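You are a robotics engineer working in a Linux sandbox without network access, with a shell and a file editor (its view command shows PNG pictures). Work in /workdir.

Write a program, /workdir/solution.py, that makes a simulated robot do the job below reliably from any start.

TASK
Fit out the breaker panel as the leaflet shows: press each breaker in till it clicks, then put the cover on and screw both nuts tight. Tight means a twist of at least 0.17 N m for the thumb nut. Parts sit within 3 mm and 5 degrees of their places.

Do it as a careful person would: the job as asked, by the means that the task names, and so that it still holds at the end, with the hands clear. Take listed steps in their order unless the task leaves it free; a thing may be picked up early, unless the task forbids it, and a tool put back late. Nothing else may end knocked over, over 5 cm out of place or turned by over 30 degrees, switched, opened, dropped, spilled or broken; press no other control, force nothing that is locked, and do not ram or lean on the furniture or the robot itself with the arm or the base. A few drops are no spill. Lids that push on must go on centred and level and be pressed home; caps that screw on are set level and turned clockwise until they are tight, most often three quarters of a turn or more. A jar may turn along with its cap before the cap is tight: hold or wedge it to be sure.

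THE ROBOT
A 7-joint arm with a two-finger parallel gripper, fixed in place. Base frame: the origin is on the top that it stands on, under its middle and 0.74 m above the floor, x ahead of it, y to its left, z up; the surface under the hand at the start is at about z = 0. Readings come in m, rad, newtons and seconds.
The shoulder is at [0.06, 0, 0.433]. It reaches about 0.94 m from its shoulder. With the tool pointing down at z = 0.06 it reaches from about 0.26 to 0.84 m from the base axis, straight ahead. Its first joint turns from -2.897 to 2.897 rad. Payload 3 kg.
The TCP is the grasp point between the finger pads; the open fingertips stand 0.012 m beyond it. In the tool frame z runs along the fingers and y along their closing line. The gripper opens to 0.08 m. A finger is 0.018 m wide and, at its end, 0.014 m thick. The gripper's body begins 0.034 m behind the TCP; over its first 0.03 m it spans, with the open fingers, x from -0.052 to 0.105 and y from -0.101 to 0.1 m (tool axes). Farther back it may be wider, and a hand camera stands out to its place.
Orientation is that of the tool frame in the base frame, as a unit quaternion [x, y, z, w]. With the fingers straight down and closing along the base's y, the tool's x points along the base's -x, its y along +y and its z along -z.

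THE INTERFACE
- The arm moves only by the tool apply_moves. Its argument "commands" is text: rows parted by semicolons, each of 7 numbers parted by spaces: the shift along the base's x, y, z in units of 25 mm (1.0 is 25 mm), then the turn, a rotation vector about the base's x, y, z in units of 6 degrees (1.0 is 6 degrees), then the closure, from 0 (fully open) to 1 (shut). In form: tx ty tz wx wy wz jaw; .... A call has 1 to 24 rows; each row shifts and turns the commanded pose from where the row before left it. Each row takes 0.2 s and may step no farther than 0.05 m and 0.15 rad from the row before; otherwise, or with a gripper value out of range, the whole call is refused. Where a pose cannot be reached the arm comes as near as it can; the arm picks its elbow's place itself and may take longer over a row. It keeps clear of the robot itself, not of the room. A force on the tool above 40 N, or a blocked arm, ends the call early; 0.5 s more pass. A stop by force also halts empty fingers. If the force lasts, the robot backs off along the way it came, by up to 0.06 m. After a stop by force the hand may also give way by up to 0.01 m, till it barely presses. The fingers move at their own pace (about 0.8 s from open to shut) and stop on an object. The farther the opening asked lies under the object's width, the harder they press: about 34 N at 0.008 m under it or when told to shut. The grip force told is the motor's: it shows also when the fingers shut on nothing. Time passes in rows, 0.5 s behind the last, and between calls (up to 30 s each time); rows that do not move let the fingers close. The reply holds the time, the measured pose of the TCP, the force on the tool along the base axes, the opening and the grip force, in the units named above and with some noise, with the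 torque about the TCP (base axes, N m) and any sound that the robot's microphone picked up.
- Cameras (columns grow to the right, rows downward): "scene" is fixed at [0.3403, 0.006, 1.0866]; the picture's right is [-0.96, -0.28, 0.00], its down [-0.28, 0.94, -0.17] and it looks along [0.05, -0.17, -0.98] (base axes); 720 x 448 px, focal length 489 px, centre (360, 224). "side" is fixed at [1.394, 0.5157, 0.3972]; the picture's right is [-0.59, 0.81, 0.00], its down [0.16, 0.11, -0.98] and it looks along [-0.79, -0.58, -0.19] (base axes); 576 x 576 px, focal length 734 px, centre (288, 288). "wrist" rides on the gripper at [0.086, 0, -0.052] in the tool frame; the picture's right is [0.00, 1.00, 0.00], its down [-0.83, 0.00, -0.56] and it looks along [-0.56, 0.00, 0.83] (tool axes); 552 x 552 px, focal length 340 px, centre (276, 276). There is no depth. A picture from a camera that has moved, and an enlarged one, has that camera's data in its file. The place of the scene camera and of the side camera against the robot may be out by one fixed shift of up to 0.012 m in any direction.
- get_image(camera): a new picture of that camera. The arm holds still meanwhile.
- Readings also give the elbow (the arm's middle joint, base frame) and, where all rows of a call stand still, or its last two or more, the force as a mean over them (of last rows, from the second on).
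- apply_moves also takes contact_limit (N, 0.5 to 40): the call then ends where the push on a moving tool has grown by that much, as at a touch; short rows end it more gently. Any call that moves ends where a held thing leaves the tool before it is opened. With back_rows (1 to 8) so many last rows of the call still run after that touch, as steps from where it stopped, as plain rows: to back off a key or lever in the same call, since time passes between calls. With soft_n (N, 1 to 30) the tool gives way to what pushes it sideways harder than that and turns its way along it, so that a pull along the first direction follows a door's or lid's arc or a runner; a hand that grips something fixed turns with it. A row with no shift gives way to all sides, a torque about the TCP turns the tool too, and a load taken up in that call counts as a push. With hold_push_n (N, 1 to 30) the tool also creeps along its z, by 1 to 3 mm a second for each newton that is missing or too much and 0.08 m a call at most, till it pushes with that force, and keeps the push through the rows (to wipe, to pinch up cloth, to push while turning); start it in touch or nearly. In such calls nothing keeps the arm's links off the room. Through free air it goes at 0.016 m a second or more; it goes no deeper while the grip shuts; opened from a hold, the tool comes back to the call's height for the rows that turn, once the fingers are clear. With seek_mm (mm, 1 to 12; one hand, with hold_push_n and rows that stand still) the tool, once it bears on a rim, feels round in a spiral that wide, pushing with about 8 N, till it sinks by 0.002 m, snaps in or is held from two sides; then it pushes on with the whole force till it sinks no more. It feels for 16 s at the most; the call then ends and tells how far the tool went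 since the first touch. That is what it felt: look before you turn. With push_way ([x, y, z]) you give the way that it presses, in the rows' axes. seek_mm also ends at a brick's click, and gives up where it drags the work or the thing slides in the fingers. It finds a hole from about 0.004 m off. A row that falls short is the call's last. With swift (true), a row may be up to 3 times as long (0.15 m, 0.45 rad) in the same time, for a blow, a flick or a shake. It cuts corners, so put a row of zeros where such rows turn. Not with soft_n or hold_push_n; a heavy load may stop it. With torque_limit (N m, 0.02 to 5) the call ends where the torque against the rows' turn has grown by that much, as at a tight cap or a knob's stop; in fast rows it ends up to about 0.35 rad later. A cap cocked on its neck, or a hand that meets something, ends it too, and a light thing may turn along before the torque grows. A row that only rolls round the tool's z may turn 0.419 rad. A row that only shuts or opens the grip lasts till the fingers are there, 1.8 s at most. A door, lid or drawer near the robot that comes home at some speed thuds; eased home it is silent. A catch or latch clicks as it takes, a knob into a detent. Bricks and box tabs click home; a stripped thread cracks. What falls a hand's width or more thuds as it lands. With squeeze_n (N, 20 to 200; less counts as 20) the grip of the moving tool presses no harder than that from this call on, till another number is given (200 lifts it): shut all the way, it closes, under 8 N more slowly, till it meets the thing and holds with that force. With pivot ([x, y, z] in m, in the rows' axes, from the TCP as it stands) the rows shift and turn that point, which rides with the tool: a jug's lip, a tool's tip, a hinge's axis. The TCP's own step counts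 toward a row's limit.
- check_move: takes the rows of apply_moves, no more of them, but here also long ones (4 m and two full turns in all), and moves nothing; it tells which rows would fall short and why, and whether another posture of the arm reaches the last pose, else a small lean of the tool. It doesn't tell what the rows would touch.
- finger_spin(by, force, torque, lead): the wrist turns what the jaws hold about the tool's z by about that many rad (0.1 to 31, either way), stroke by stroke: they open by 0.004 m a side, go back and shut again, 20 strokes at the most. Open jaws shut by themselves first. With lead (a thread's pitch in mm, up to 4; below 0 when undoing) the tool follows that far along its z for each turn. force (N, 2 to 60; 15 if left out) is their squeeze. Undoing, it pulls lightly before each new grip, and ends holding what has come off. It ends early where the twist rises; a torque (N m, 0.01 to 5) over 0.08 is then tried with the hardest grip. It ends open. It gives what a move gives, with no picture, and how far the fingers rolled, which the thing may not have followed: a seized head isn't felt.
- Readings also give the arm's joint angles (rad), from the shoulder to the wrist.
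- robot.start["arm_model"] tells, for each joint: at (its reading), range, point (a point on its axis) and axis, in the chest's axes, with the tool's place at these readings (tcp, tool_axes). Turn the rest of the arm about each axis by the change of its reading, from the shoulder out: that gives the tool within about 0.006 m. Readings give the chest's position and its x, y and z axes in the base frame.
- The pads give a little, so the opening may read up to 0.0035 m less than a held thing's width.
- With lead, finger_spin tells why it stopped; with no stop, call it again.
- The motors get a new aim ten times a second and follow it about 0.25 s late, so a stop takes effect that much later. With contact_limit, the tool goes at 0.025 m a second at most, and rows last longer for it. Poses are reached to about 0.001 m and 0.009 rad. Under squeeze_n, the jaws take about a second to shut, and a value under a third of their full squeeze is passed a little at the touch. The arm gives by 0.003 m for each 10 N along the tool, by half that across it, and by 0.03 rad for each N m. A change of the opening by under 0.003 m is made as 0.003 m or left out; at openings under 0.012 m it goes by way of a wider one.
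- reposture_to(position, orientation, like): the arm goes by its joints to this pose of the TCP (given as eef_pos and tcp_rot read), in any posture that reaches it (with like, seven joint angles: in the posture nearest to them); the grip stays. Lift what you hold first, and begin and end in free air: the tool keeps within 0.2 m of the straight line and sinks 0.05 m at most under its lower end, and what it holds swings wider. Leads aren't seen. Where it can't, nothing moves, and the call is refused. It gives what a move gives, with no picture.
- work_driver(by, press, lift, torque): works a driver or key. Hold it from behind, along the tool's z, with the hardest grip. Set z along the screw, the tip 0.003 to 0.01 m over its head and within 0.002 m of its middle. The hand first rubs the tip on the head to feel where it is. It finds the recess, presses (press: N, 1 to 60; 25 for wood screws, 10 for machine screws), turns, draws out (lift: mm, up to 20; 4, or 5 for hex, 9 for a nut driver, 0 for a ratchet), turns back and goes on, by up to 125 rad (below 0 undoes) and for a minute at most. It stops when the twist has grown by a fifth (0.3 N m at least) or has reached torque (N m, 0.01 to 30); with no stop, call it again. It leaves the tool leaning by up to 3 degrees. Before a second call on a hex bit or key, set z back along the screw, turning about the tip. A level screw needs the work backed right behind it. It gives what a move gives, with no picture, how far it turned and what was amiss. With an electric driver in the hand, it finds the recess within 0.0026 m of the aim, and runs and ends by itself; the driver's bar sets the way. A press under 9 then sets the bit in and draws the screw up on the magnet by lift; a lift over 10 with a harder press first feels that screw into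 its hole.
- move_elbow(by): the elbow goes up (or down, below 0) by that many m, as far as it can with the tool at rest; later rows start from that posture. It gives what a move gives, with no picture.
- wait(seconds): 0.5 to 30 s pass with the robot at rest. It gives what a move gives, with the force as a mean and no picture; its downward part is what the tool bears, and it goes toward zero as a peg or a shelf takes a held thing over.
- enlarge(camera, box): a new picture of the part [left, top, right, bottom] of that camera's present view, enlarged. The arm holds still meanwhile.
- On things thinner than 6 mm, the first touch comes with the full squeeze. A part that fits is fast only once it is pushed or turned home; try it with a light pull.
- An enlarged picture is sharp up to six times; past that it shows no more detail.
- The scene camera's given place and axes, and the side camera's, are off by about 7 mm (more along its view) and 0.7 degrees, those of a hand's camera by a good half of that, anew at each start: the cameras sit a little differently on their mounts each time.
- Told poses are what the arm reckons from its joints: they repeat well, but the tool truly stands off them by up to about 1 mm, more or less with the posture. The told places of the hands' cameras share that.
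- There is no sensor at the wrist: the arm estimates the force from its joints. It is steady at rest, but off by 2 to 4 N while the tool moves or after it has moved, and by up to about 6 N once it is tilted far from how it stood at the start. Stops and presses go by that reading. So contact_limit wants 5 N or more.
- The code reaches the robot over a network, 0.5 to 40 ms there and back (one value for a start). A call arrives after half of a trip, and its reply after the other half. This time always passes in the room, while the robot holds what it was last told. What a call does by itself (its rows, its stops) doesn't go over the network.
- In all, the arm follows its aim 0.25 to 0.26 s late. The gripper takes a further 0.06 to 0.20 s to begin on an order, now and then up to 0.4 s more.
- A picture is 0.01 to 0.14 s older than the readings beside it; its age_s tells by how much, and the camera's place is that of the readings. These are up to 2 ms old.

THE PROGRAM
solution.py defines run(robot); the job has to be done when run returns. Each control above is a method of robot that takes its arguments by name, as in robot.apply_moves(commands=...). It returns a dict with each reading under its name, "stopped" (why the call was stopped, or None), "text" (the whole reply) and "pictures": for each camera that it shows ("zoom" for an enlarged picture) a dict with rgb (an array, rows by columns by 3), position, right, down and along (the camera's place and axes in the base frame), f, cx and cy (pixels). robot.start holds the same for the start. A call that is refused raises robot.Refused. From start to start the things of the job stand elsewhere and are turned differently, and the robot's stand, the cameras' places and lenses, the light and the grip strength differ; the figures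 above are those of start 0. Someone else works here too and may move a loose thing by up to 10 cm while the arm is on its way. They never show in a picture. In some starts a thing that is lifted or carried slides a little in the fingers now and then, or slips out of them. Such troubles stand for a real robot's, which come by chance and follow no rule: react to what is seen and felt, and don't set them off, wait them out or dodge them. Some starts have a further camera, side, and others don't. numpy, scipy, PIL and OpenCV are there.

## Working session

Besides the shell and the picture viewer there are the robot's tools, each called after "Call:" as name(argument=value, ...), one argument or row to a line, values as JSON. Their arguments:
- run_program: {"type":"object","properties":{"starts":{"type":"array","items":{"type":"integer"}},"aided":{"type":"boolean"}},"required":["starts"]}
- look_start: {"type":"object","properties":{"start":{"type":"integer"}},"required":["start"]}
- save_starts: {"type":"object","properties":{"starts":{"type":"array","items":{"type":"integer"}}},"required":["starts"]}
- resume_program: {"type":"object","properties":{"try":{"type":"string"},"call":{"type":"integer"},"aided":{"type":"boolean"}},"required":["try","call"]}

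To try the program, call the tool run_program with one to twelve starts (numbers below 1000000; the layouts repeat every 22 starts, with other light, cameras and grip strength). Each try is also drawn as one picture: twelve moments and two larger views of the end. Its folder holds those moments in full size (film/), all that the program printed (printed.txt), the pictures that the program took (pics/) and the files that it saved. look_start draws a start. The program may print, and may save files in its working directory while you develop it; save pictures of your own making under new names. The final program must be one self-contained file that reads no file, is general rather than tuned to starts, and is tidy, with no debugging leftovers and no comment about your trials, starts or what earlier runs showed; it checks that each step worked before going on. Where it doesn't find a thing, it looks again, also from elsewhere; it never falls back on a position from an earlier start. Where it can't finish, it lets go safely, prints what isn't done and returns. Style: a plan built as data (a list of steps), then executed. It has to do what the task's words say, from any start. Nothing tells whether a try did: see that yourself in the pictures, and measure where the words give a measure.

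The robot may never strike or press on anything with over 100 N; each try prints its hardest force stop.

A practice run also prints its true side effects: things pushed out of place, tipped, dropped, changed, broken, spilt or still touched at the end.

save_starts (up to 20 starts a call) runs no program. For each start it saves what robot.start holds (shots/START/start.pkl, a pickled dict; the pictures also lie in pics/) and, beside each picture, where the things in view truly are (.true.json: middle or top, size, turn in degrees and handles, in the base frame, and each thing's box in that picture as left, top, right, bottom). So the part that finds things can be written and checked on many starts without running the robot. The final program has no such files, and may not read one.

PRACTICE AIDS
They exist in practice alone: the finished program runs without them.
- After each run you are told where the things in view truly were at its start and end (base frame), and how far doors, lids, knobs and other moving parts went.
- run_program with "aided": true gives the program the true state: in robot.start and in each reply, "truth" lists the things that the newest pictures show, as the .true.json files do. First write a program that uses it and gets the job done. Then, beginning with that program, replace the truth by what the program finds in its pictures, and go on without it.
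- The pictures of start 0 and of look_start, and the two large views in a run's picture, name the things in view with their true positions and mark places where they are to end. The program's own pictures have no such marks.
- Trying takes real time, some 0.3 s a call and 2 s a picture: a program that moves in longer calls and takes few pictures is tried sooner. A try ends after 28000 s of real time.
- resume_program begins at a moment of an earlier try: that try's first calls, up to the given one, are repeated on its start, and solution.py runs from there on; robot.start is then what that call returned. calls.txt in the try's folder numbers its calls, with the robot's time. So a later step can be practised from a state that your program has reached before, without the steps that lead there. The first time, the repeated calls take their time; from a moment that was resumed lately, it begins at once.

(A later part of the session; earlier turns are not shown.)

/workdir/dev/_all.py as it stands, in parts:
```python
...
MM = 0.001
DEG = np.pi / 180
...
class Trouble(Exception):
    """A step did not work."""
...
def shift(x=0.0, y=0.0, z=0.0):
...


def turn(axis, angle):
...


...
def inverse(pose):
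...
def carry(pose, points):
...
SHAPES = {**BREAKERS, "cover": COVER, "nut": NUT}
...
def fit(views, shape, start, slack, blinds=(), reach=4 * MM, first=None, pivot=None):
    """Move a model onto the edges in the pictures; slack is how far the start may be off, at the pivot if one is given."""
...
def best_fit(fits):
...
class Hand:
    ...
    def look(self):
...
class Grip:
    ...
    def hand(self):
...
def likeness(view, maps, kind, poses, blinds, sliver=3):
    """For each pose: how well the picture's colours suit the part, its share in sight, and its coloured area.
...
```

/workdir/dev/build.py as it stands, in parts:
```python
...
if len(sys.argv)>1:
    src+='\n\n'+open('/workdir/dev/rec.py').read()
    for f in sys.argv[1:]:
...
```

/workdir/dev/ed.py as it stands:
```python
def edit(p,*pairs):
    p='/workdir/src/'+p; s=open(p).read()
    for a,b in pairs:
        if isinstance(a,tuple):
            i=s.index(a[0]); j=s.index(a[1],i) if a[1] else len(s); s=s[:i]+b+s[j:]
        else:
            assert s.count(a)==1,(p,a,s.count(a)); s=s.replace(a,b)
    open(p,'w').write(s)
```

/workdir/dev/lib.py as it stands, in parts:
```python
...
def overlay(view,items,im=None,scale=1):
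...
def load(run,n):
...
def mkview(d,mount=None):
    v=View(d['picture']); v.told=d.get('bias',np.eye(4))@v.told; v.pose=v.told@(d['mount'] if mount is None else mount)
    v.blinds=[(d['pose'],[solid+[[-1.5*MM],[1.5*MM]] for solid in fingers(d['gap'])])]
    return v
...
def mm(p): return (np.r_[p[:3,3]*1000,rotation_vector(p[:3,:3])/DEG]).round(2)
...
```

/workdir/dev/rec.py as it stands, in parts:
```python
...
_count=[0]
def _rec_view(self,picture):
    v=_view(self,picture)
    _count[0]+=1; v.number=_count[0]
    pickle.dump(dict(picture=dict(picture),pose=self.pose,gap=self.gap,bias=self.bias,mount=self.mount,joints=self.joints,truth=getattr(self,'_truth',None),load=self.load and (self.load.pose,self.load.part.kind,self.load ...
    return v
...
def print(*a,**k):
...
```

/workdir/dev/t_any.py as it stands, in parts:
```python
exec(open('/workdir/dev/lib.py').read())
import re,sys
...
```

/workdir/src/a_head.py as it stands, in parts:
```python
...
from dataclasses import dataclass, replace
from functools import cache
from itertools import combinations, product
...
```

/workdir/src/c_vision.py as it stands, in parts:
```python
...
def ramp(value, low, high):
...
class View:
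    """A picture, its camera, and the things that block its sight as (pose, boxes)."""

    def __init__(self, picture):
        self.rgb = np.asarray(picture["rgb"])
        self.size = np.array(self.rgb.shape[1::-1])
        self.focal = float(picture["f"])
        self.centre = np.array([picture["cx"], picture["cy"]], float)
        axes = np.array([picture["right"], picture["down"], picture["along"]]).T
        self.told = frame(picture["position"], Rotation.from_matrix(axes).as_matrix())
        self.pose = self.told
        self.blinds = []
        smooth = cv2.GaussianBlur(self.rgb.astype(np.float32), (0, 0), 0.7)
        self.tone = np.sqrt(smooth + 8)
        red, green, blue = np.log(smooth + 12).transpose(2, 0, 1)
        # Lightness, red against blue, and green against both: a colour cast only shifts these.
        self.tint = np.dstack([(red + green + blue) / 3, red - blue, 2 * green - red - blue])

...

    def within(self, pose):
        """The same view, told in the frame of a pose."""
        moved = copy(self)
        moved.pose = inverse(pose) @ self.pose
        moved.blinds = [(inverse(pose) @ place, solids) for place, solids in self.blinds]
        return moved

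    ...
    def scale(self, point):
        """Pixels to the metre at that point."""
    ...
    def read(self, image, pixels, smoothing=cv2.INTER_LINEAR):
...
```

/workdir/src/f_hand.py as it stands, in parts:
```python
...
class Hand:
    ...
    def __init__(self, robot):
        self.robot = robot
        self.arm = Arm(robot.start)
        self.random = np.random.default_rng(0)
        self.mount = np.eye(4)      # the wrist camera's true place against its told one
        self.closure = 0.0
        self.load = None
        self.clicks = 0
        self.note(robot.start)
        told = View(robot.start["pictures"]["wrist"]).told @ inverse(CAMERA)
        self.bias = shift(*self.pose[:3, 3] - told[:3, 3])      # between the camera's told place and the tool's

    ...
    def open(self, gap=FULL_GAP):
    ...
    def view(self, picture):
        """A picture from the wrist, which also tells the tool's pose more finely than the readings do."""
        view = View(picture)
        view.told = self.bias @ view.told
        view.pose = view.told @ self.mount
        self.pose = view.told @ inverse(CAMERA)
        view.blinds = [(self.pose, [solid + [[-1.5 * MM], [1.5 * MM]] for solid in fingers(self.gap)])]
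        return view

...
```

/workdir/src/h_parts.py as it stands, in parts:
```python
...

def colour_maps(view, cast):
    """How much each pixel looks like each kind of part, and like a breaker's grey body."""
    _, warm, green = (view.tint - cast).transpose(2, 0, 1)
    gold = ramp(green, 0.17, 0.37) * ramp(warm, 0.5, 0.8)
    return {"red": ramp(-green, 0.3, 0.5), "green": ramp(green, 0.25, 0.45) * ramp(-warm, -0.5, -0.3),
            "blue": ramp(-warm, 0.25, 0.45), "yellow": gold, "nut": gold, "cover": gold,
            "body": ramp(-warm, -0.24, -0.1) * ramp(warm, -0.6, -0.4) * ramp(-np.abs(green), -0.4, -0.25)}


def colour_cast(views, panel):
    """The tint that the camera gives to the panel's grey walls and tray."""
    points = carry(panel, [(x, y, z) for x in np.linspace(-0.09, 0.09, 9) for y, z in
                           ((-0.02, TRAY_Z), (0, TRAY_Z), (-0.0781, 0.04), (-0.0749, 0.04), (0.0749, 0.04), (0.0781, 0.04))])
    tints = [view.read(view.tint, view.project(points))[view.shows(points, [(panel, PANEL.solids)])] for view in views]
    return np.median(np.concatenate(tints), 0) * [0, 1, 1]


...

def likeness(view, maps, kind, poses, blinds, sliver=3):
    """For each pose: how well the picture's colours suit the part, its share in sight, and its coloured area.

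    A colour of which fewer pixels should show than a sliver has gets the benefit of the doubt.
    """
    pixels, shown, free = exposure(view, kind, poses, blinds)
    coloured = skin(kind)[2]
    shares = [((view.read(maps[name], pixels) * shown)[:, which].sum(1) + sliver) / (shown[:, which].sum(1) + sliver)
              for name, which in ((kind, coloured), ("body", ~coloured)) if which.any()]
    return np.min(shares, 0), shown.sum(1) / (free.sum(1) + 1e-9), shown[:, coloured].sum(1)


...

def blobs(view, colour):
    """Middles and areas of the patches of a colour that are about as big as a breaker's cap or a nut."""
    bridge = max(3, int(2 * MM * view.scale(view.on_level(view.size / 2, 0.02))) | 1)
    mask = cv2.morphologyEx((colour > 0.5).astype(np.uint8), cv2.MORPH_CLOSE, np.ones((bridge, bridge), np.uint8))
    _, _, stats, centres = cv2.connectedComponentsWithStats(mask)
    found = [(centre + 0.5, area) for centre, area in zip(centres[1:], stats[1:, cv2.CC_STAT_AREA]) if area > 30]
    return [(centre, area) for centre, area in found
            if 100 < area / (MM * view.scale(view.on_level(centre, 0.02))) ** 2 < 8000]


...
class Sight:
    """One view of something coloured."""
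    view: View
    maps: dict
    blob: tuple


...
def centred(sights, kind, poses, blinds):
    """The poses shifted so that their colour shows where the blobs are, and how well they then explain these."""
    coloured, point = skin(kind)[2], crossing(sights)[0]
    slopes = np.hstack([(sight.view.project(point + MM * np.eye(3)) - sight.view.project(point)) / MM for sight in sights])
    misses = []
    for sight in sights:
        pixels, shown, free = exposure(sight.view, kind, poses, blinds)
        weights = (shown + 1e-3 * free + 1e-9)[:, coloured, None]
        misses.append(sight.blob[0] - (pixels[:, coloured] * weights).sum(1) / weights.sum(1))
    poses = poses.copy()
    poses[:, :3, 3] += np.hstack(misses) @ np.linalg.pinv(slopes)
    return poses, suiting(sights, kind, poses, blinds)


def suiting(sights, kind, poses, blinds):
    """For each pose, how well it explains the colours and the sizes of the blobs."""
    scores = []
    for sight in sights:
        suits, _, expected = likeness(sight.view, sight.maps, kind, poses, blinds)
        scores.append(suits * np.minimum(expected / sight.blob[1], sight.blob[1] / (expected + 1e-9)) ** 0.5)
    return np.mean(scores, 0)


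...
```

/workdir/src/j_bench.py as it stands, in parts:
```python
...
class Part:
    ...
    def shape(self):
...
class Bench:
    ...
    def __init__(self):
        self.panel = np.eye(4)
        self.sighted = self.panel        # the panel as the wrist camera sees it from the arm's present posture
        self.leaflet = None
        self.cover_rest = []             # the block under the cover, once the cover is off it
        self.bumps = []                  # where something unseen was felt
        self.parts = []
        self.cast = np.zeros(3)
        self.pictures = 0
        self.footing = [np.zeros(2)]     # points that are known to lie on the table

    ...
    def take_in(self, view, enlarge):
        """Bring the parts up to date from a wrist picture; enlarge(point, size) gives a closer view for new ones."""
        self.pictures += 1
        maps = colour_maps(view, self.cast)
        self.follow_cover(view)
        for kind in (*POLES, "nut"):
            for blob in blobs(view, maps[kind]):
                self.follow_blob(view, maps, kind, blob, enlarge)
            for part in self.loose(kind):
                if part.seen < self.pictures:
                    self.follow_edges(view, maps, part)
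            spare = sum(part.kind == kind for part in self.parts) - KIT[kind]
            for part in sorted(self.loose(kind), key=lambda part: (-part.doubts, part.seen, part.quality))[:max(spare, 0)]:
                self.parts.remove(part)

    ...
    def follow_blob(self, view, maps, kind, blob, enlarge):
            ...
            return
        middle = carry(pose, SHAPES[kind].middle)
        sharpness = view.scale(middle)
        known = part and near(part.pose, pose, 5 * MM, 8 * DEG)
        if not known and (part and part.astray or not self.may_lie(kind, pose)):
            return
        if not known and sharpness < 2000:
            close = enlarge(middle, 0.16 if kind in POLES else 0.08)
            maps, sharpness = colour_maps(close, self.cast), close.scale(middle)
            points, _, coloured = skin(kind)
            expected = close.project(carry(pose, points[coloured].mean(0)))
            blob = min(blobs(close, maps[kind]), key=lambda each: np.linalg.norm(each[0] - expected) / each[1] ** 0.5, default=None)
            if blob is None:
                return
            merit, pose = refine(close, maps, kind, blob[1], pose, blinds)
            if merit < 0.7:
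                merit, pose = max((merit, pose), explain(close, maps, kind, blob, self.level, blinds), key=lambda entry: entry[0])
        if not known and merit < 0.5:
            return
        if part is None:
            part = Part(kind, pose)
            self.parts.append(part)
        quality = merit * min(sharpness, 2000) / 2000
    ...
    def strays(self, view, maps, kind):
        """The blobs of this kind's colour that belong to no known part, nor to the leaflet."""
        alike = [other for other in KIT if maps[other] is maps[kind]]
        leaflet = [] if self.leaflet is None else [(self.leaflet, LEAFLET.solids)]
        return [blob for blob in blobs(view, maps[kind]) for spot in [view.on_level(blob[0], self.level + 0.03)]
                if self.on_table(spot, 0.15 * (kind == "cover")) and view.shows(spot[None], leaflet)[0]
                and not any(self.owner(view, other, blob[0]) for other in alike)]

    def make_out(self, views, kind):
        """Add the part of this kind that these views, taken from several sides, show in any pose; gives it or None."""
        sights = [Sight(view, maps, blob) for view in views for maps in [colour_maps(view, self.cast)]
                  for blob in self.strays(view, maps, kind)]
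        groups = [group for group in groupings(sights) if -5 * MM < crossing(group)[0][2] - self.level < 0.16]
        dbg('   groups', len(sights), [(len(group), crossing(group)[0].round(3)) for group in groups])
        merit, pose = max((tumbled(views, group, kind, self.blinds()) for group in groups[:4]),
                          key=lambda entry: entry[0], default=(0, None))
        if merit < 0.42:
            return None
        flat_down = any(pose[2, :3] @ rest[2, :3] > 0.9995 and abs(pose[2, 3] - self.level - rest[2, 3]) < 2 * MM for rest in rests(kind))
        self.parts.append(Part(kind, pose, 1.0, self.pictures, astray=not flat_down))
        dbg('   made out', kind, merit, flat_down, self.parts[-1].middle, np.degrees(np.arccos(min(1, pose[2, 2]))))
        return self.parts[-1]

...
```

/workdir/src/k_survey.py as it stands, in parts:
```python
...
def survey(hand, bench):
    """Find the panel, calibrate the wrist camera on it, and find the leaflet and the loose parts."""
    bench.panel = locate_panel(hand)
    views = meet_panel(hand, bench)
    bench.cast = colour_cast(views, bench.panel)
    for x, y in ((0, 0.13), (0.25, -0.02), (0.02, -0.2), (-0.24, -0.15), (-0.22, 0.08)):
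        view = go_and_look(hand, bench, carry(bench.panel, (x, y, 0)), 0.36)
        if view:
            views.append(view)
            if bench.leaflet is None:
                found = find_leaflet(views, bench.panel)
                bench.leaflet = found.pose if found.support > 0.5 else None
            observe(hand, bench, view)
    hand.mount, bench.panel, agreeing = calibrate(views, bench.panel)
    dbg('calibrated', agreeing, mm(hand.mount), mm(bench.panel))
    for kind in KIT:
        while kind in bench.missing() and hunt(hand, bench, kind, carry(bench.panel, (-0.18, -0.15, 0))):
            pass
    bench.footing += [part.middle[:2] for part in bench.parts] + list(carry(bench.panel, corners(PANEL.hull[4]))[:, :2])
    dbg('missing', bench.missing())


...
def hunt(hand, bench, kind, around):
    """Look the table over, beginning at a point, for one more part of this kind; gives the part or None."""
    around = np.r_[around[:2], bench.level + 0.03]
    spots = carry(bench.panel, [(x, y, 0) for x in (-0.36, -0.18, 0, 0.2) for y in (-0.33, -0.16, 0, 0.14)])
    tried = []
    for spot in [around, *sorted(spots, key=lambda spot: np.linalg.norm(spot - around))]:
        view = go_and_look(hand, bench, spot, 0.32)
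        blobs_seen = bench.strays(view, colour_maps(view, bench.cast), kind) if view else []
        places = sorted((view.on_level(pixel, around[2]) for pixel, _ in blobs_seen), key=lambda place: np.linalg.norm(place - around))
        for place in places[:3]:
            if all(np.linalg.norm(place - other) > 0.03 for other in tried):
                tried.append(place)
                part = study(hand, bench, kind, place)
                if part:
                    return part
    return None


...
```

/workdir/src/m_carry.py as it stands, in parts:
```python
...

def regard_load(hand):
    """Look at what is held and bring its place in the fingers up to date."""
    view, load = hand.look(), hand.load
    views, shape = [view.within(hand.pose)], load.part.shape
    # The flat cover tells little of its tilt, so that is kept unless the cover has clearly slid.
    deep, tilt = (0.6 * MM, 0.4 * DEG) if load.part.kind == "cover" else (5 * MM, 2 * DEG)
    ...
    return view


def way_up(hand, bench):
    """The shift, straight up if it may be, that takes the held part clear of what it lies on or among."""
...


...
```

View /workdir/v/a.png

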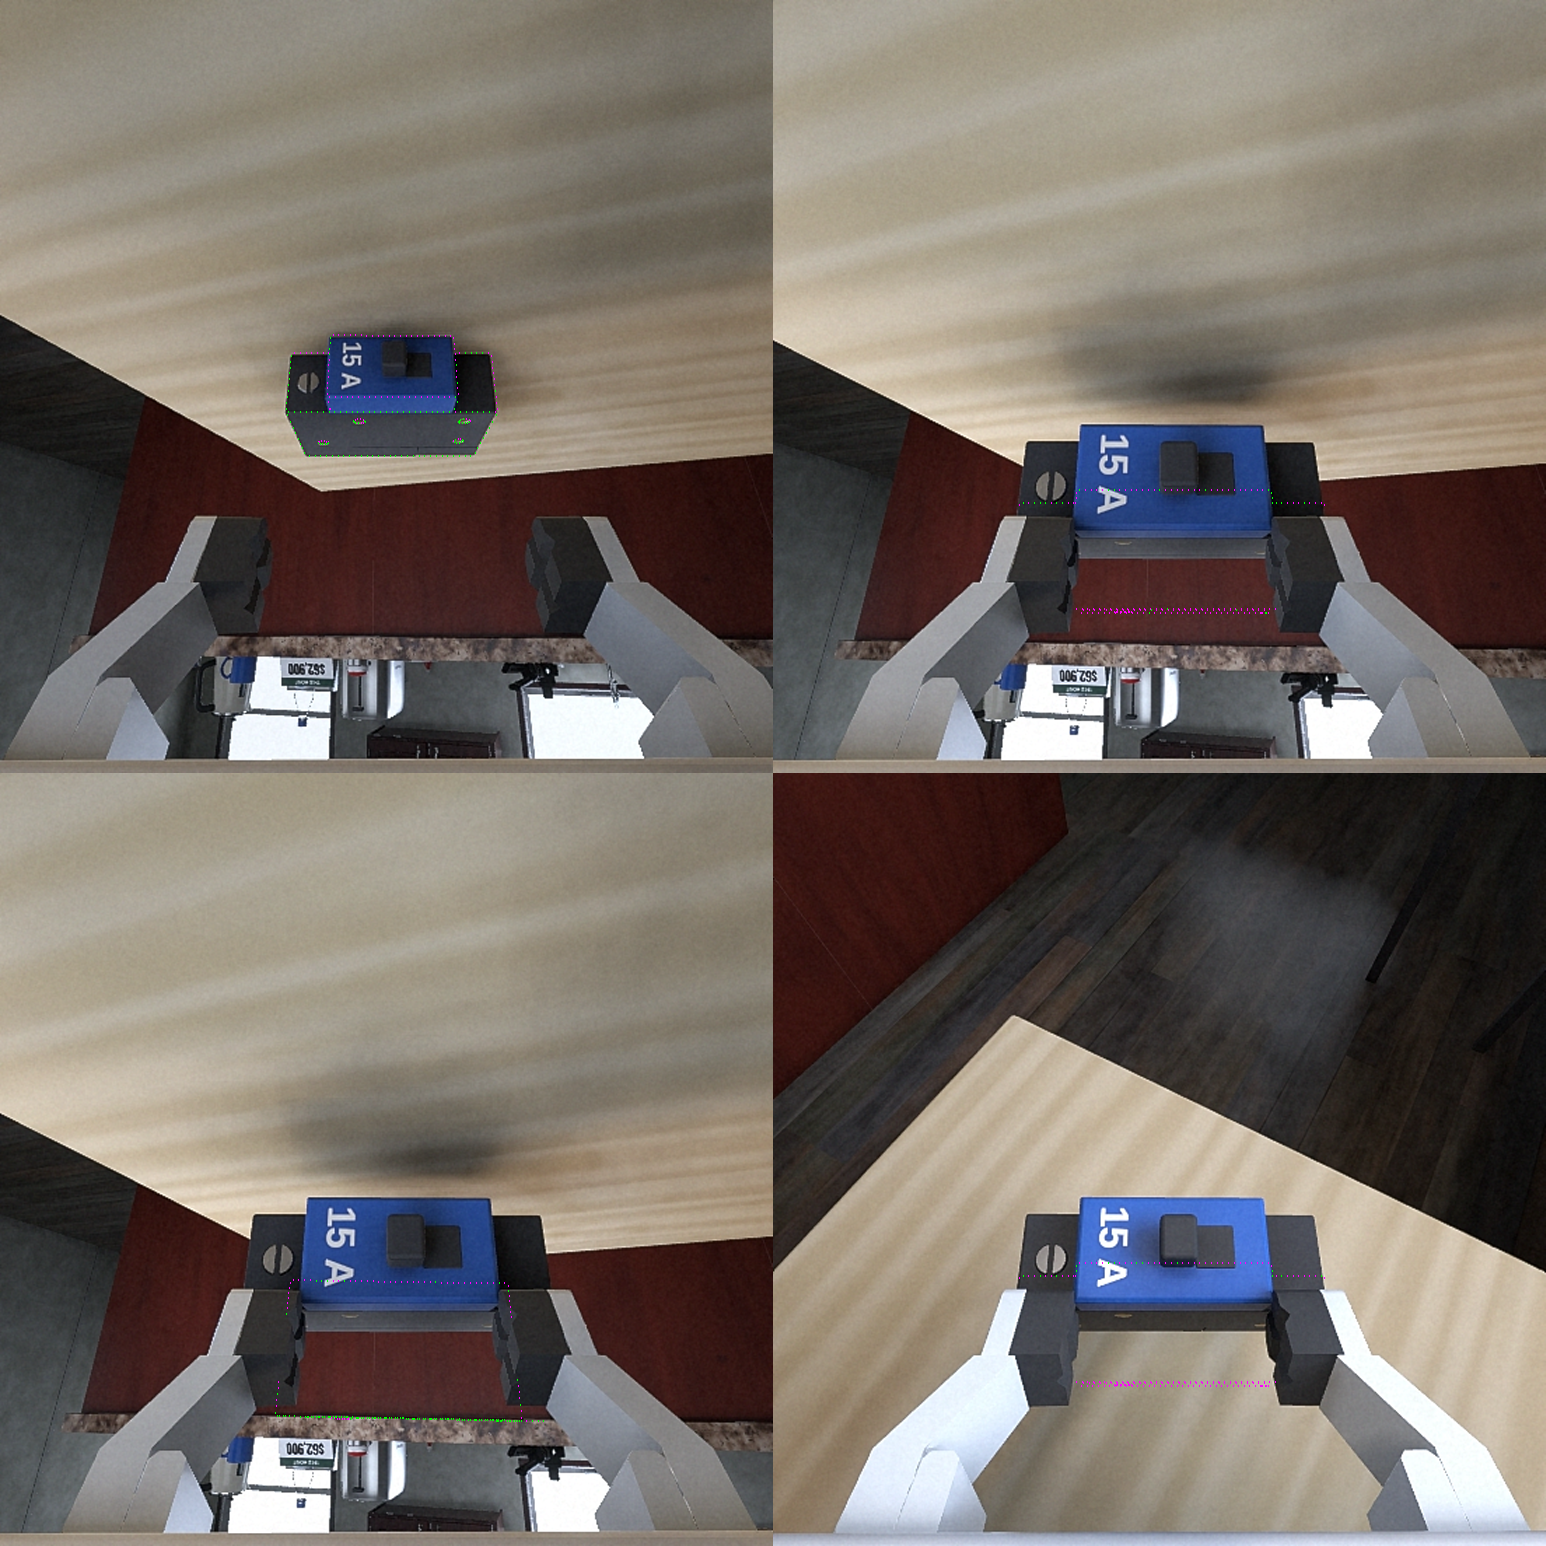

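```bash
cd /workdir && cp -r src dev/src_v028 && cat dev/t_any.py && python3 - <<'E'
exec(open('dev/ed.py').read())
import re
edit('a_head.py',("from functools import cache","from functools import cache, cached_property"))
edit('c_vision.py',('''    def __init__(self, picture):
        self.rgb = np.asarray(picture["rgb"])
        self.size = np.array(self.rgb.shape[1::-1])
''','''    def __init__(self, picture, cast=0.0):
        rgb = np.asarray(picture["rgb"], np.float32)
        self.size = np.array(rgb.shape[1::-1])
        self.cast = cast
'''),("cv2.GaussianBlur(self.rgb.astype(np.float32), (0, 0), 0.7)","cv2.GaussianBlur(rgb, (0, 0), 0.7)"),
('''    def within(self, pose):''','''    @cached_property
    def colours(self):
        """How much each pixel looks like each kind of part, and like a breaker's grey body."""
        _, warm, green = (self.tint - np.float32(self.cast)).transpose(2, 0, 1)
        gold = ramp(green, 0.17, 0.37) * ramp(warm, 0.5, 0.8)
        return {"red": ramp(-green, 0.3, 0.5), "green": ramp(green, 0.25, 0.45) * ramp(-warm, -0.5, -0.3),
                "blue": ramp(-warm, 0.28, 0.52), "yellow": gold, "nut": gold, "cover": gold,
                "body": ramp(-warm, -0.24, -0.1) * ramp(warm, -0.6, -0.4) * ramp(-np.abs(green), -0.4, -0.25)}

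    def within(self, pose):'''))
edit('h_parts.py',(("def colour_maps(view, cast):","def colour_cast"),""))
for f in ('h_parts.py','j_bench.py','k_survey.py'):
    s=open('src/'+f).read()
    s=s.replace("view.read(maps[name]","view.read(view.colours[name]").replace("def blobs(view, colour):","def blobs(view, kind):").replace("cv2.morphologyEx((colour > 0.5)","cv2.morphologyEx((view.colours[kind] > 0.5)")
    s=s.replace("    maps: dict\n","").replace("sight.view, sight.maps,","sight.view,").replace("        maps = colour_maps(view, self.cast)\n","")
    s=s.replace("blobs(view, maps[kind])","blobs(view, kind)").replace("blobs(close, maps[kind])","blobs(close, kind)")
    s=s.replace("maps, sharpness = colour_maps(close, self.cast), close.scale(middle)","sharpness = close.scale(middle)")
    s=s.replace("maps[other] is maps[kind]","view.colours[other] is view.colours[kind]")
    s=s.replace("""[Sight(view, maps, blob) for view in views for maps in [colour_maps(view, self.cast)]
                  for blob in self.strays(view, maps, kind)]""","[Sight(view, blob) for view in views for blob in self.strays(view, kind)]")
    s=s.replace("view, maps, ","view, ").replace("close, maps, ","close, ").replace("        self.cast = np.zeros(3)\n","")
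    s=s.replace("bench.strays(view, colour_maps(view, bench.cast), kind)","bench.strays(view, kind)").replace("bench.cast = ","hand.cast = ")
    s=s.replace("the patches of a colour that are","the patches of this kind's colour that are")
    open('src/'+f,'w').write(s)
edit('f_hand.py',("        self.closure = 0.0\n","        self.cast = np.zeros(3)     # and the tint that it gives to grey\n        self.closure = 0.0\n"),("view = View(picture)\n","view = View(picture, self.cast)\n"))
s=open('dev/rec.py').read().replace("mount=self.mount,","mount=self.mount,cast=self.cast,"); open('dev/rec.py','w').write(s)
s=open('dev/lib.py').read().replace("v=View(d['picture']);","v=View(d['picture'],d.get('cast',CAST[0])); v.rgb=d['picture']['rgb'];")
s+='''
CAST=[0.0]
def set_cast(run):
    V=[load(run,n) for n in range(1,6)]; e=load(run,12); CAST[0]=colour_cast([mkview(d,e['mount']) for d in V],e['bench'][0])
'''
open('dev/lib.py','w').write(s)
E
grep -n "maps\|\.cast\|\.rgb" src/*.py
```

```text
exec(open('/workdir/dev/lib.py').read())
import re,sys
quiet='-v' not in sys.argv
if quiet: dbg=lambda *a:None
kinds=sys.argv[1].split(','); tiles=[]
for s in [a for a in sys.argv[2:] if a[0]!='-']:
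    run=f'runs/026_start{s}'; V0=[load(run,k) for k in range(1,5)]; extra=[]; odd=0
    for l in open(run+'/log.txt'):
        m=re.search(r"SAMPLE (\w+) (\d+) (\d+) speed (\S+) bottom (\S+) from \[([^\]]*)\] (.*)",l)
        if not m: continue
        kind=m[1]; t=eval(m[7]); a=int(m[2])
        if not t or (kind=='nut')!=('nut' in kinds): continue
        D=[load(run,k) for k in range(a+1,a+4)]; b=bench_of(D[0]); b.cast=colour_cast([mkview(d,D[0]['mount']) for d in V0],b.panel); b.parts+=extra
        V=[mkview(d) for d in D]; t0=time.time(); p=b.make_out(V,kind)
        if p is None: print(s,kind,a,'NONE',t['tilt']); tiles.append(cv2.resize(V[0].rgb[...,::-1],(368,368))); continue
        if kind!='nut': extra.append(p)
        print(s,kind,a,'off',((p.middle-t['centre'])*1000).round(1),'tilt',round(np.degrees(np.arccos(p.pose[2,2]))),t['tilt'],'%.0fs'%(time.time()-t0),flush=True)
        tiles.append(cv2.resize(overlay(V[0],[(p.shape,p.pose)]),(368,368),interpolation=cv2.INTER_AREA))
while len(tiles)%4: tiles.append(0*tiles[0])
cv2.imwrite('v/any_%s.png'%sys.argv[2],np.vstack([np.hstack(tiles[k:k+4]) for k in range(0,len(tiles),4)]))
src/c_vision.py:25:        self.cast = cast
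src/c_vision.py:45:        _, warm, green = (self.tint - np.float32(self.cast)).transpose(2, 0, 1)
src/f_hand.py:24:        self.cast = np.zeros(3)     # and the tint that it gives to grey
src/f_hand.py:160:        view = View(picture, self.cast)
src/k_survey.py:87:    hand.cast = colour_cast(views, bench.panel)
```

```bash
cd /workdir && python3 - <<'E'
exec(open('dev/ed.py').read())
edit('m_carry.py',(("def regard_load(hand):","def way_up"),'''def in_fingers(view, kind, expected):
    """A held part's pose in a view that is told in the tool's frame; it may have slid and turned between the pads."""

    def tried(start, slack, reach):
        found = fit([view], SHAPES[kind], start, slack * np.repeat([MM, DEG], 3), reach=reach, pivot=np.zeros(3))
        return replace(found, support=found.support * ramp(likeness(view, kind, found.pose[None], ())[0][0], 0.3, 0.65))

    found = tried(expected, np.array([2, 0.5, 2, 1, 2, 1]), 1.7 * MM)
    if found.support > 0.85:
        return found
    slides = np.array(list(product(range(-21, 22, 3), range(-3, 25, 3), range(-42, 43, 7))))
    starts = np.array([shift(x * MM, 0, z * MM) @ turn(Y, angle * DEG) @ expected for x, z, angle in slides])
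    sizes = np.linalg.norm(slides * [1, 1, 0.5], axis=1)
    suits, share, _ = likeness(view, kind, starts, ())
    order = np.argsort(0.008 * sizes - suits * ramp(share, 0.1, 0.3))
    slid = best_fit(tried(starts[k], np.array([5, 0.7, 5, 1.5, 7, 1.5]), 3 * MM) for k in {*order[:24], *np.flatnonzero(sizes < 4)})
    dbg('  slid?', found.support, slid.support, mm(slid.pose @ inverse(expected))) if slid.support > found.support + 0.08 else None
    return slid if slid.support > found.support + 0.08 else found


def regard_load(hand):
    """Look at what is held and bring its place in the fingers up to date."""
    view, load = hand.look(), hand.load
    found = in_fingers(view.within(hand.pose), load.part.kind, load.pose)
    dbg('  in hand v', _count[0], found.support, found.points, mm(found.pose @ inverse(load.pose)), 'gap', hand.gap, hand.force)
    if found.support < 0.45:
        raise Trouble(f"the {load.part.kind} part can't be made out between the fingers")
    load.pose = found.pose
    return view


'''))
s=open('dev/t_any.py').read().replace("b.cast=colour_cast(","CAST[0]=colour_cast("); open('dev/t_any.py','w').write(s)
E
cat > dev/t_hand.py <<'E'
exec(open('/workdir/dev/lib.py').read())
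import sys
dbg=lambda *a:None
R=[]
for run in sorted(sum([glob.glob('runs/%s*'%a) for a in sys.argv[1:]],[])):
    set_cast(run); last=-9; lastkind=None; n=0
    while os.path.exists(f'{run}/v{n+1:03d}.pkl'):
        n+=1; d=load(run,n)
        if not d['load']: continue
        kind=d['load'][1]
        if n!=last+1: pose=d['load'][0]
        last=n; v=mkview(d).within(d['pose']); t0=time.time(); f=in_fingers(v,kind,pose); dt=time.time()-t0
        old=pose
        if f.support>=.45: pose=f.pose
        P=d['pose']@pose; c=carry(P,SHAPES[kind].middle)
        T=[t for t in d['truth'] or [] if (kind if kind!='nut' else 'thumb') in t['name'] and 'rest' not in t['name'] and np.linalg.norm(t['centre']-c)<.05]
        if not T: continue
        t=min(T,key=lambda t:np.linalg.norm(t['centre']-c)); err=d['pose'][:3,:3].T@(c-t['centre'])*1000; te=np.degrees(np.arccos(np.clip(P[2,2],-1,1)))-t['tilt']
        cls=kind if kind in('nut','cover') else 'fit' if old[2,2]<-.98 else 'turn'
        R.append((cls,f.support,*err,te,dt))
        if np.abs(err).max()>2.2 or abs(te)>1.8 or f.support<.55: print(run[5:],n,kind,cls,'w%.0f'%(d['load'][2]*1000),'sup %.2f n%d'%(f.support,f.points),'err',err.round(1),'tilt err %.1f'%te,'moved',mm(pose@inverse(old))[[0,2,4]],flush=True)
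for cls in('fit','turn','cover','nut'):
    A=np.array([r[1:] for r in R if r[0]==cls]); print(cls,len(A),'sup',np.percentile(A[:,0],[1,10,50]).round(2),'mean',A[:,1:5].mean(0).round(2),'p90',np.percentile(np.abs(A[:,1:5]),90,axis=0).round(2),'time',A[:,5].mean().round(2))
E
(python3 dev/t_hand.py 025 > /tmp/a.txt &  python3 dev/t_hand.py 028 > /tmp/b.txt; wait); cat /tmp/a.txt /tmp/b.txt
```

```text
025_start0 54 green turn w44 sup 1.00 n145 err [0.  0.1 3.8] tilt err 6.6 moved [-1.55  0.63  6.43]
025_start0 68 yellow fit w44 sup 0.54 n366 err [-0.1  0.2  0.6] tilt err 0.4 moved [-0.08  0.07  0.11]
025_start0 69 yellow fit w44 sup 0.41 n365 err [-0.4 -0.4  0.3] tilt err 0.3 moved [0. 0. 0.]
025_start0 168 nut nut w24 sup 0.87 n67 err [-1.2 -0.6  0.6] tilt err -3.4 moved [ 0.48 -0.78 -0.23]
025_start1 40 blue turn w44 sup 0.91 n146 err [-2.5  0.4  1.9] tilt err 0.3 moved [-3.27  1.53 -0.18]
025_start1 71 yellow fit w44 sup 0.63 n286 err [-26.2  -0.3   1.8] tilt err 43.9 moved [ -6.28   9.5  -43.9 ]
025_start1 72 yellow turn w44 sup 0.73 n287 err [-24.7  -1.    0.8] tilt err 42.6 moved [ 1.55 -1.65  0.01]
025_start1 73 yellow turn w44 sup 0.70 n286 err [-25.3  -0.5   1.9] tilt err 43.9 moved [-1.13  1.23 -0.  ]
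025_start1 76 blue turn w76 sup 0.58 n215 err [-9.9  0.9  3.7] tilt err 2.2 moved [-9.65  3.08  1.89]
025_start1 77 blue turn w76 sup 1.00 n119 err [-6.4 -0.1 11.6] tilt err 17.1 moved [ 0.25  4.54 14.46]
025_start1 85 blue fit w44 sup 0.33 n338 err [-1.   0.2 -0.1] tilt err 0.1 moved [ 0. -0.  0.]
025_start1 95 nut nut w24 sup 0.96 n55 err [-2.8 -0.7  1.2] tilt err 0.3 moved [-0.08 -0.06 -0.23]
025_start1 96 nut nut w24 sup 0.99 n55 err [-2.4 -0.3  1.6] tilt err 0.4 moved [-0.23  0.14  0.3 ]
025_start1 97 nut nut w24 sup 0.99 n55 err [-2.6 -0.2  1.7] tilt err -0.8 moved [-0.1   0.09 -0.07]
025_start11 45 green turn w44 sup 0.87 n103 err [3.7 0.7 8.6] tilt err 20.3 moved [-3.34  0.97 21.29]
025_start11 53 blue turn w44 sup 0.94 n189 err [ 2.4 -0.1 -3.6] tilt err -0.4 moved [ 2.96 -2.72  0.73]
025_start11 54 blue turn w44 sup 0.73 n189 err [ 4.4  1.  -3.3] tilt err 0.9 moved [ 0.17 -0.13 -0.03]
025_start11 63 green turn w44 sup 0.92 n185 err [ 1.7 -0.5 -2.2] tilt err -0.1 moved [ 1.97 -1.81 -0.31]
025_start11 86 yellow fit w44 sup 0.36 n422 err [-4.9  0.2 -4.5] tilt err -8.9 moved [-0. -0.  0.]
025_start11 87 yellow fit w44 sup 0.51 n395 err [16.8 -0.1 -0.2] tilt err 27.4 moved [ 4.37  9.53 36.04]
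025_start11 103 blue turn w44 sup 0.96 n187 err [ 4.6 -0.2 -3.4] tilt err -0.4 moved [ 2.54 -2.34 -0.35]
025_start13 48 blue turn w65 sup 0.42 n164 err [-1.9 -0.9 -0.3] tilt err -4.9 moved [0. 0. 0.]
025_start13 49 blue turn w65 sup 0.43 n278 err [-2.3 -1.  -0.1] tilt err -5.1 moved [0. 0. 0.]
025_start13 70 green turn w44 sup 0.91 n194 err [ 2.  -0.5 -2.3] tilt err -0.3 moved [ 1.99 -0.54  0.45]
025_start13 71 green turn w44 sup 0.95 n193 err [ 3.  -1.4 -1.7] tilt err -0.6 moved [ 0.06 -0.05  0.02]
025_start13 85 yellow fit w44 sup 0.46 n341 err [-0.5 -0.6 -0.5] tilt err 0.3 moved [ 0.03 -0.03 -0.17]
025_start13 86 yellow fit w44 sup 0.43 n343 err [-0.4 -0.3 -0.4] tilt err 0.3 moved [-0. -0.  0.]
025_start13 100 blue turn w44 sup 0.79 n191 err [ 1.3 -0.5 -2.3] tilt err 0.3 moved [ 0.23 -0.12  0.07]
025_start2 40 green turn w44 sup 0.98 n193 err [-0.1  0.1 -3.8] tilt err 7.1 moved [ 1.21 -2.16 -6.86]
025_start2 45 green turn w44 sup 0.89 n100 err [ 6.3 -1.1 -1.1] tilt err 5.7 moved [ 3.72 -3.44  7.15]
025_start2 66 blue turn w44 sup 0.31 n194 err [-0.4 -0.2  0.2] tilt err 0.0 moved [-0.  0.  0.]
025_start2 67 blue turn w44 sup 0.89 n100 err [ 6.  -0.4 -0.6] tilt err 6.5 moved [ 4.14 -4.04  7.3 ]
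025_start2 71 blue fit w44 sup 0.44 n378 err [-1.2 -0.2 -6.6] tilt err -0.6 moved [-0.  0.  0.]
025_start2 72 blue fit w44 sup 0.47 n403 err [14.9 -0.3  1.2] tilt err 39.5 moved [-2.88 15.07 41.32]
025_start2 86 green turn w44 sup 0.98 n114 err [-1.2 -0.6  2.5] tilt err -3.9 moved [-4.03  0.13  3.64]
025_start2 111 yellow fit w44 sup 0.51 n384 err [-0.6  0.2 -0.1] tilt err 1.0 moved [ 0.72 -0.35 -0.83]
025_start2 112 yellow fit w44 sup 0.41 n383 err [-0.5  0.4 -0.2] tilt err 0.3 moved [0. 0. 0.]
025_start2 113 yellow fit w44 sup 0.44 n383 err [-0.6 -0.1 -0.3] tilt err 0.1 moved [0. 0. 0.]
025_start2 117 blue turn w44 sup 0.97 n101 err [1.5 0.4 0.6] tilt err 2.9 moved [ 0.8  -0.86  3.29]
025_start2 125 cover cover w12 sup 0.44 n234 err [ 0.5 -0.   0.2] tilt err 0.3 moved [0. 0. 0.]
025_start2 126 cover cover w12 sup 0.51 n234 err [0.7 0.1 0.1] tilt err 0.3 moved [ 0.04 -0.21  0.26]
025_start7 35 green fit w44 sup 0.82 n240 err [-19.3   0.2  -2.4] tilt err 48.5 moved [  2.64   6.01 -48.27]
025_start7 36 green turn w44 sup 0.85 n238 err [-19.7   0.8  -2.2] tilt err 48.4 moved [-0.52  0.38 -0.06]
025_start7 37 green turn w44 sup 0.86 n238 err [-20.    1.   -2.4] tilt err 47.6 moved [0.07 0.02 0.03]
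025_start7 41 blue turn w44 sup 0.97 n131 err [-2.7 -0.8  2.5] tilt err 0.9 moved [-4.12  0.93 -1.04]
025_start7 102 green turn w44 sup 1.00 n165 err [-0.8  0.1  4. ] tilt err 7.2 moved [-2.1   0.67  7.52]
025_start7 123 blue turn w44 sup 0.96 n190 err [-2.6  0.1  2.6] tilt err 0.3 moved [-2.48  2.99 -0.  ]
fit 108 sup [0.36 0.53 0.75] mean [-0.6  -0.07  0.06  1.66] p90 [1.11 0.62 1.   0.74] time 1.25
turn 123 sup [0.42 0.8  0.93] mean [-0.75 -0.13 -0.    2.09] p90 [2.7  0.9  2.39 4.68] time 0.51
cover 84 sup [0.5  0.84 0.93] mean [ 0.05 -0.25  0.52  0.12] p90 [0.62 0.61 1.06 0.5 ] time 0.32
nut 34 sup [0.88 0.92 0.98] mean [-0.83 -0.12  0.44  0.08] p90 [1.68 0.58 1.34 0.66] time 0.08
028_start0 49 green turn w44 sup 1.00 n149 err [-0.  -0.4  3.8] tilt err 6.8 moved [-1.79  0.54  6.62]
028_start0 63 yellow fit w44 sup 0.45 n366 err [0.1 0.1 0.2] tilt err 0.3 moved [-0.  0.  0.]
028_start0 64 yellow fit w44 sup 0.37 n366 err [0.2 0.4 0.8] tilt err 0.3 moved [-0.  0.  0.]
028_start0 72 blue turn w44 sup 0.94 n105 err [-2.5  0.3  2.5] tilt err -0.2 moved [-0.24  0.12  0.26]
028_start1 77 yellow fit w44 sup 0.65 n273 err [-24.4  -0.3   0.5] tilt err 43.6 moved [ -5.5   10.23 -43.53]
028_start1 78 yellow turn w44 sup 0.62 n273 err [-24.8  -0.4   1.6] tilt err 42.9 moved [-0.19  0.2   0.02]
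028_start1 79 yellow turn w44 sup 0.78 n275 err [-24.6  -0.6   0.9] tilt err 43.2 moved [ 0.05 -0.03  0.01]
028_start1 82 blue turn w76 sup 0.86 n70 err [-3.8  0.8 13.4] tilt err 20.5 moved [-5.43 10.06 20.32]
028_start1 83 blue turn w76 sup 0.99 n70 err [-3.5 -0.2 13.2] tilt err 21.3 moved [-0. -0.  0.]
028_start1 90 blue fit w44 sup 0.92 n235 err [-18.8   0.6  -3.8] tilt err 48.9 moved [  3.53   5.03 -48.61]
028_start1 91 blue turn w44 sup 0.91 n236 err [-19.    0.7  -3.8] tilt err 48.7 moved [ 1.06 -0.92  0.01]
028_start1 92 blue turn w44 sup 0.80 n235 err [-19.3   1.6  -3.6] tilt err 47.4 moved [-0.43  0.44 -0.01]
028_start11 36 green turn w44 sup 1.00 n118 err [-1.  -0.5  4.2] tilt err -9.3 moved [-2.07 -0.16  9.4 ]
028_start11 37 green turn w44 sup 1.00 n131 err [ 0.9 -0.2  3.7] tilt err 9.3 moved [ 0.04 -0.05 -0.  ]
028_start11 89 green turn w76 sup 0.00 n424 err [ 47.    7.4 -15.5] tilt err 9.0 moved [-0.  0.  0.]
028_start4 53 blue turn w44 sup 0.38 n240 err [ 1.2 -0.1 -0.6] tilt err -0.2 moved [-0.  0.  0.]
028_start4 54 blue turn w44 sup 1.00 n166 err [-0.1 -0.8  2.8] tilt err 6.9 moved [-2.47  0.65  7.  ]
028_start4 69 blue fit w44 sup 0.41 n331 err [ 0.2 -0.1 -7.4] tilt err 0.4 moved [-0. -0.  0.]
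028_start4 95 yellow fit w44 sup 0.31 n338 err [-0.5 -0.7 -0.8] tilt err -0.8 moved [0. 0. 0.]
028_start4 96 yellow fit w44 sup 0.34 n339 err [ 0.9 -0.  -0.7] tilt err 0.2 moved [0. 0. 0.]
028_start4 97 yellow fit w44 sup 0.35 n341 err [ 0.  -0.1 -0.6] tilt err 0.2 moved [0. 0. 0.]
028_start4 120 blue fit w44 sup 0.52 n293 err [0.9 0.  0.1] tilt err -0.2 moved [-0.02  0.09  0.22]
028_start5 42 blue fit w44 sup 0.52 n307 err [-0.8  1.6 -0. ] tilt err 0.2 moved [-0.25  0.26  0.11]
028_start5 47 green turn w44 sup 1.00 n140 err [-1.   0.1  2.7] tilt err 6.2 moved [-2.67  1.44  7.07]
028_start5 64 yellow fit w44 sup 0.44 n357 err [-1.   1.  -0.4] tilt err 0.3 moved [-0.  0.  0.]
028_start5 65 yellow fit w44 sup 0.45 n357 err [-0.9  1.1 -0.8] tilt err -0.3 moved [-0.  0.  0.]
028_start5 77 blue fit w44 sup 0.50 n311 err [-0.5  0.8 -1.3] tilt err -0.5 moved [-0.06  0.12  0.03]
028_start5 78 blue fit w44 sup 0.42 n312 err [-1.   0.8 -0.8] tilt err -0.6 moved [-0.  0.  0.]
fit 100 sup [0.34 0.52 0.76] mean [-0.57  0.18 -0.04  1.18] p90 [0.97 0.85 1.03 0.63] time 1.22
turn 93 sup [0.35 0.78 0.95] mean [-0.53  0.18  0.25  2.82] p90 [1.91 0.9  2.65 6.88] time 0.44
cover 28 sup [0.86 0.9  0.97] mean [ 0.18 -0.09  0.43  0.2 ] p90 [0.84 0.76 1.14 0.51] time 0.08
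nut 34 sup [0.93 0.95 0.98] mean [-0.64  0.02  0.46  0.24] p90 [1.55 0.59 1.34 0.94] time 0.03
```

```bash
cd /workdir && cat > dev/t_slides.py <<'E'
exec(open('/workdir/dev/lib.py').read())
import sys
out=[]
for run in sorted(sum([glob.glob('runs/%s*'%a) for a in sys.argv[1:]],[])):
    set_cast(run); last=-9; n=0
    while os.path.exists(f'{run}/v{n+1:03d}.pkl'):
        n+=1; d=load(run,n)
        if not d['load']: continue
        kind=d['load'][1]
        if n!=last+1: pose=d['load'][0]; prev=np.zeros(4); g0=-d['pose'][2,:3]
        last=n; P=d['pose']@pose; c=carry(P,SHAPES[kind].middle)
        T=[t for t in d['truth'] or [] if (kind if kind!='nut' else 'thumb') in t['name'] and 'rest' not in t['name'] and np.linalg.norm(t['centre']-c)<.05]
        if not T: continue
        t=min(T,key=lambda t:np.linalg.norm(t['centre']-c)); e=np.r_[d['pose'][:3,:3].T@(t['centre']-c)*1000,t['tilt']-np.degrees(np.arccos(np.clip(P[2,2],-1,1)))]
        if np.abs(e-prev).max()>2.6: print(run[5:],n,kind,'w%.0f'%(d['load'][2]*1000),'slid',(e-prev).round(1),'g',g0.round(2),(-d['pose'][2,:3]).round(2),'com',(carry(pose,SHAPES[kind].middle)*1000).round(0))
        prev=e; g0=-d['pose'][2,:3]
E
python3 dev/t_slides.py 025 028; python3 - <<'E'
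exec(open('/workdir/dev/lib.py').read())
ims=[]
for run,n in (('028_start1',77),('028_start1',90),('028_start0',64),('028_start4',95),('028_start1',82),('028_start0',49),('028_start4',53),('025_start2',125)):
    set_cast('runs/'+run); d=load('runs/'+run,n); v=mkview(d).within(d['pose']); k=d['load'][1]
    a=overlay(v,[(SHAPES[k],d['load'][0])]); m=np.dstack([v.colours['body']*160,v.colours[k]*255,v.colours[k]*255]).astype(np.uint8)
    ims.append(cv2.resize(np.hstack([a[220:],m[220:]]),None,fx=.72,fy=.72,interpolation=cv2.INTER_AREA))
cv2.imwrite('v/a.png',np.vstack([np.hstack(ims[k:k+2]) for k in range(0,8,2)]))
E
```

```text
025_start0 97 cover w40 slid [-0.4 -0.3 -0.6  2.8] g [-0.12 -0.    0.99] [-0.17 -0.    0.98] com [-55.   0.  -5.]
025_start0 112 cover w40 slid [-0.8  0.4 -0.2  3.8] g [-0.53 -0.    0.85] [-0.5  -0.01  0.86] com [-49.   0. -20.]
025_start0 127 cover w40 slid [-0.8 -0.  -0.2  3.7] g [-0.53 -0.    0.85] [-0.5  -0.01  0.86] com [-49.   0. -20.]
025_start0 142 cover w40 slid [ 0.8  0.4 -0.5  4.1] g [-0.54 -0.    0.84] [-0.5  -0.01  0.86] com [-49.   0. -20.]
025_start0 168 nut w24 slid [ 1.6  0.2 -1.4  3.9] g [-0.  0.  1.] [-0.  0.  1.] com [ 0.  0. 10.]
025_start0 169 nut w24 slid [-0.7 -0.4 -0.6 -5.7] g [-0.  0.  1.] [0.01 0.05 1.  ] com [ 0.  0. 10.]
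025_start1 95 nut w24 slid [ 2.7  0.5 -1.2 -0.2] g [-0. -0.  1.] [-0. -0.  1.] com [ 0.  0. 12.]
025_start11 58 blue w44 slid [ 0.6 -0.   4.5 -0.4] g [0. 0. 1.] [-0.   -0.01  1.  ] com [ 0.  0. 30.]
025_start11 67 green w44 slid [-3.1  0.1  4.3  4. ] g [0. 0. 1.] [ 0. -0.  1.] com [ 0.  0. 30.]
025_start11 68 green w44 slid [ 0.5  0.6  0.6 -8.2] g [ 0. -0.  1.] [-0.08  0.    1.  ] com [ 0.  0. 30.]
025_start11 86 yellow w44 slid [ 5.  -0.3  3.7  8.5] g [ 0. -0.  1.] [-0.    0.01  1.  ] com [ 0.  0. 30.]
025_start11 87 yellow w44 slid [  0.6   0.5  -0.1 -17. ] g [-0.    0.01  1.  ] [ 0.15 -0.    0.99] com [ 0.  0. 30.]
025_start13 24 red w44 slid [-0.3  0.1  6.  -0.3] g [ 0. -0.  1.] [ 0. -0.  1.] com [ 0.  0. 30.]
025_start13 44 green w44 slid [-1.3  0.6  4.7 -0. ] g [0. 0. 1.] [0. 0. 1.] com [ 0.  0. 30.]
025_start13 48 blue w65 slid [1.9 0.9 0.3 4.9] g [-0.    0.09  1.  ] [-0.    0.09  1.  ] com [-18.  -4.  12.]
025_start13 54 blue w44 slid [-3.9 -0.3  5.2  1.7] g [0.5  0.   0.87] [-0.87 -0.    0.5 ] com [-21.   0.  21.]
025_start13 127 nut w24 slid [ 0.4 -0.3  4.9  1.8] g [0. 0. 1.] [-0. -0.  1.] com [ 0.  0. 10.]
025_start13 128 nut w24 slid [ 0.2  0.6 -0.3 -5.8] g [-0. -0.  1.] [ 0.07 -0.01  1.  ] com [ 0.  0. 10.]
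025_start2 71 blue w44 slid [0.9 0.1 6.6 0.9] g [ 0. -0.  1.] [ 0. -0.  1.] com [ 0.  0. 30.]
025_start7 27 red w44 slid [ 0.3 -0.5  4.8 -0.2] g [-0.  0.  1.] [ 0.   -0.01  1.  ] com [ 0.  0. 30.]
028_start1 100 nut w24 slid [ 1.4  0.2 -3.  -0.2] g [0. 0. 1.] [0. 0. 1.] com [ 0.  0. 12.]
028_start11 48 green w76 slid [-2.5  0.2  1.9  3.8] g [0.5  0.   0.87] [-0.87 -0.    0.5 ] com [15.  0.  5.]
028_start11 56 blue w44 slid [ 9.   0.4 14.2 -1. ] g [ 0.5  -0.    0.87] [ 0.5  -0.    0.87] com [-21.   0.  21.]
028_start11 88 green w76 slid [-2.3 -0.4 -0.5 10.5] g [0.33 0.01 0.94] [0.33 0.01 0.94] com [15.  0.  5.]
028_start3 93 nut w24 slid [-0.2  0.2 -2.6 -0.3] g [-0.01  0.    1.  ] [-0.01  0.    1.  ] com [ 0.  0. 12.]
028_start4 40 green w76 slid [-0.1  0.9  2.5  3.7] g [0.5  0.   0.87] [-0.87  0.    0.5 ] com [15.  0.  5.]
028_start4 64 blue w44 slid [-3.3  0.3  2.2  0.8] g [0.5  0.01 0.86] [-0.87  0.    0.49] com [-21.   0.  21.]
028_start4 69 blue w44 slid [1.  0.2 7.6 0.1] g [-0.01  0.    1.  ] [-0.01 -0.01  1.  ] com [ 0.  0. 30.]
```

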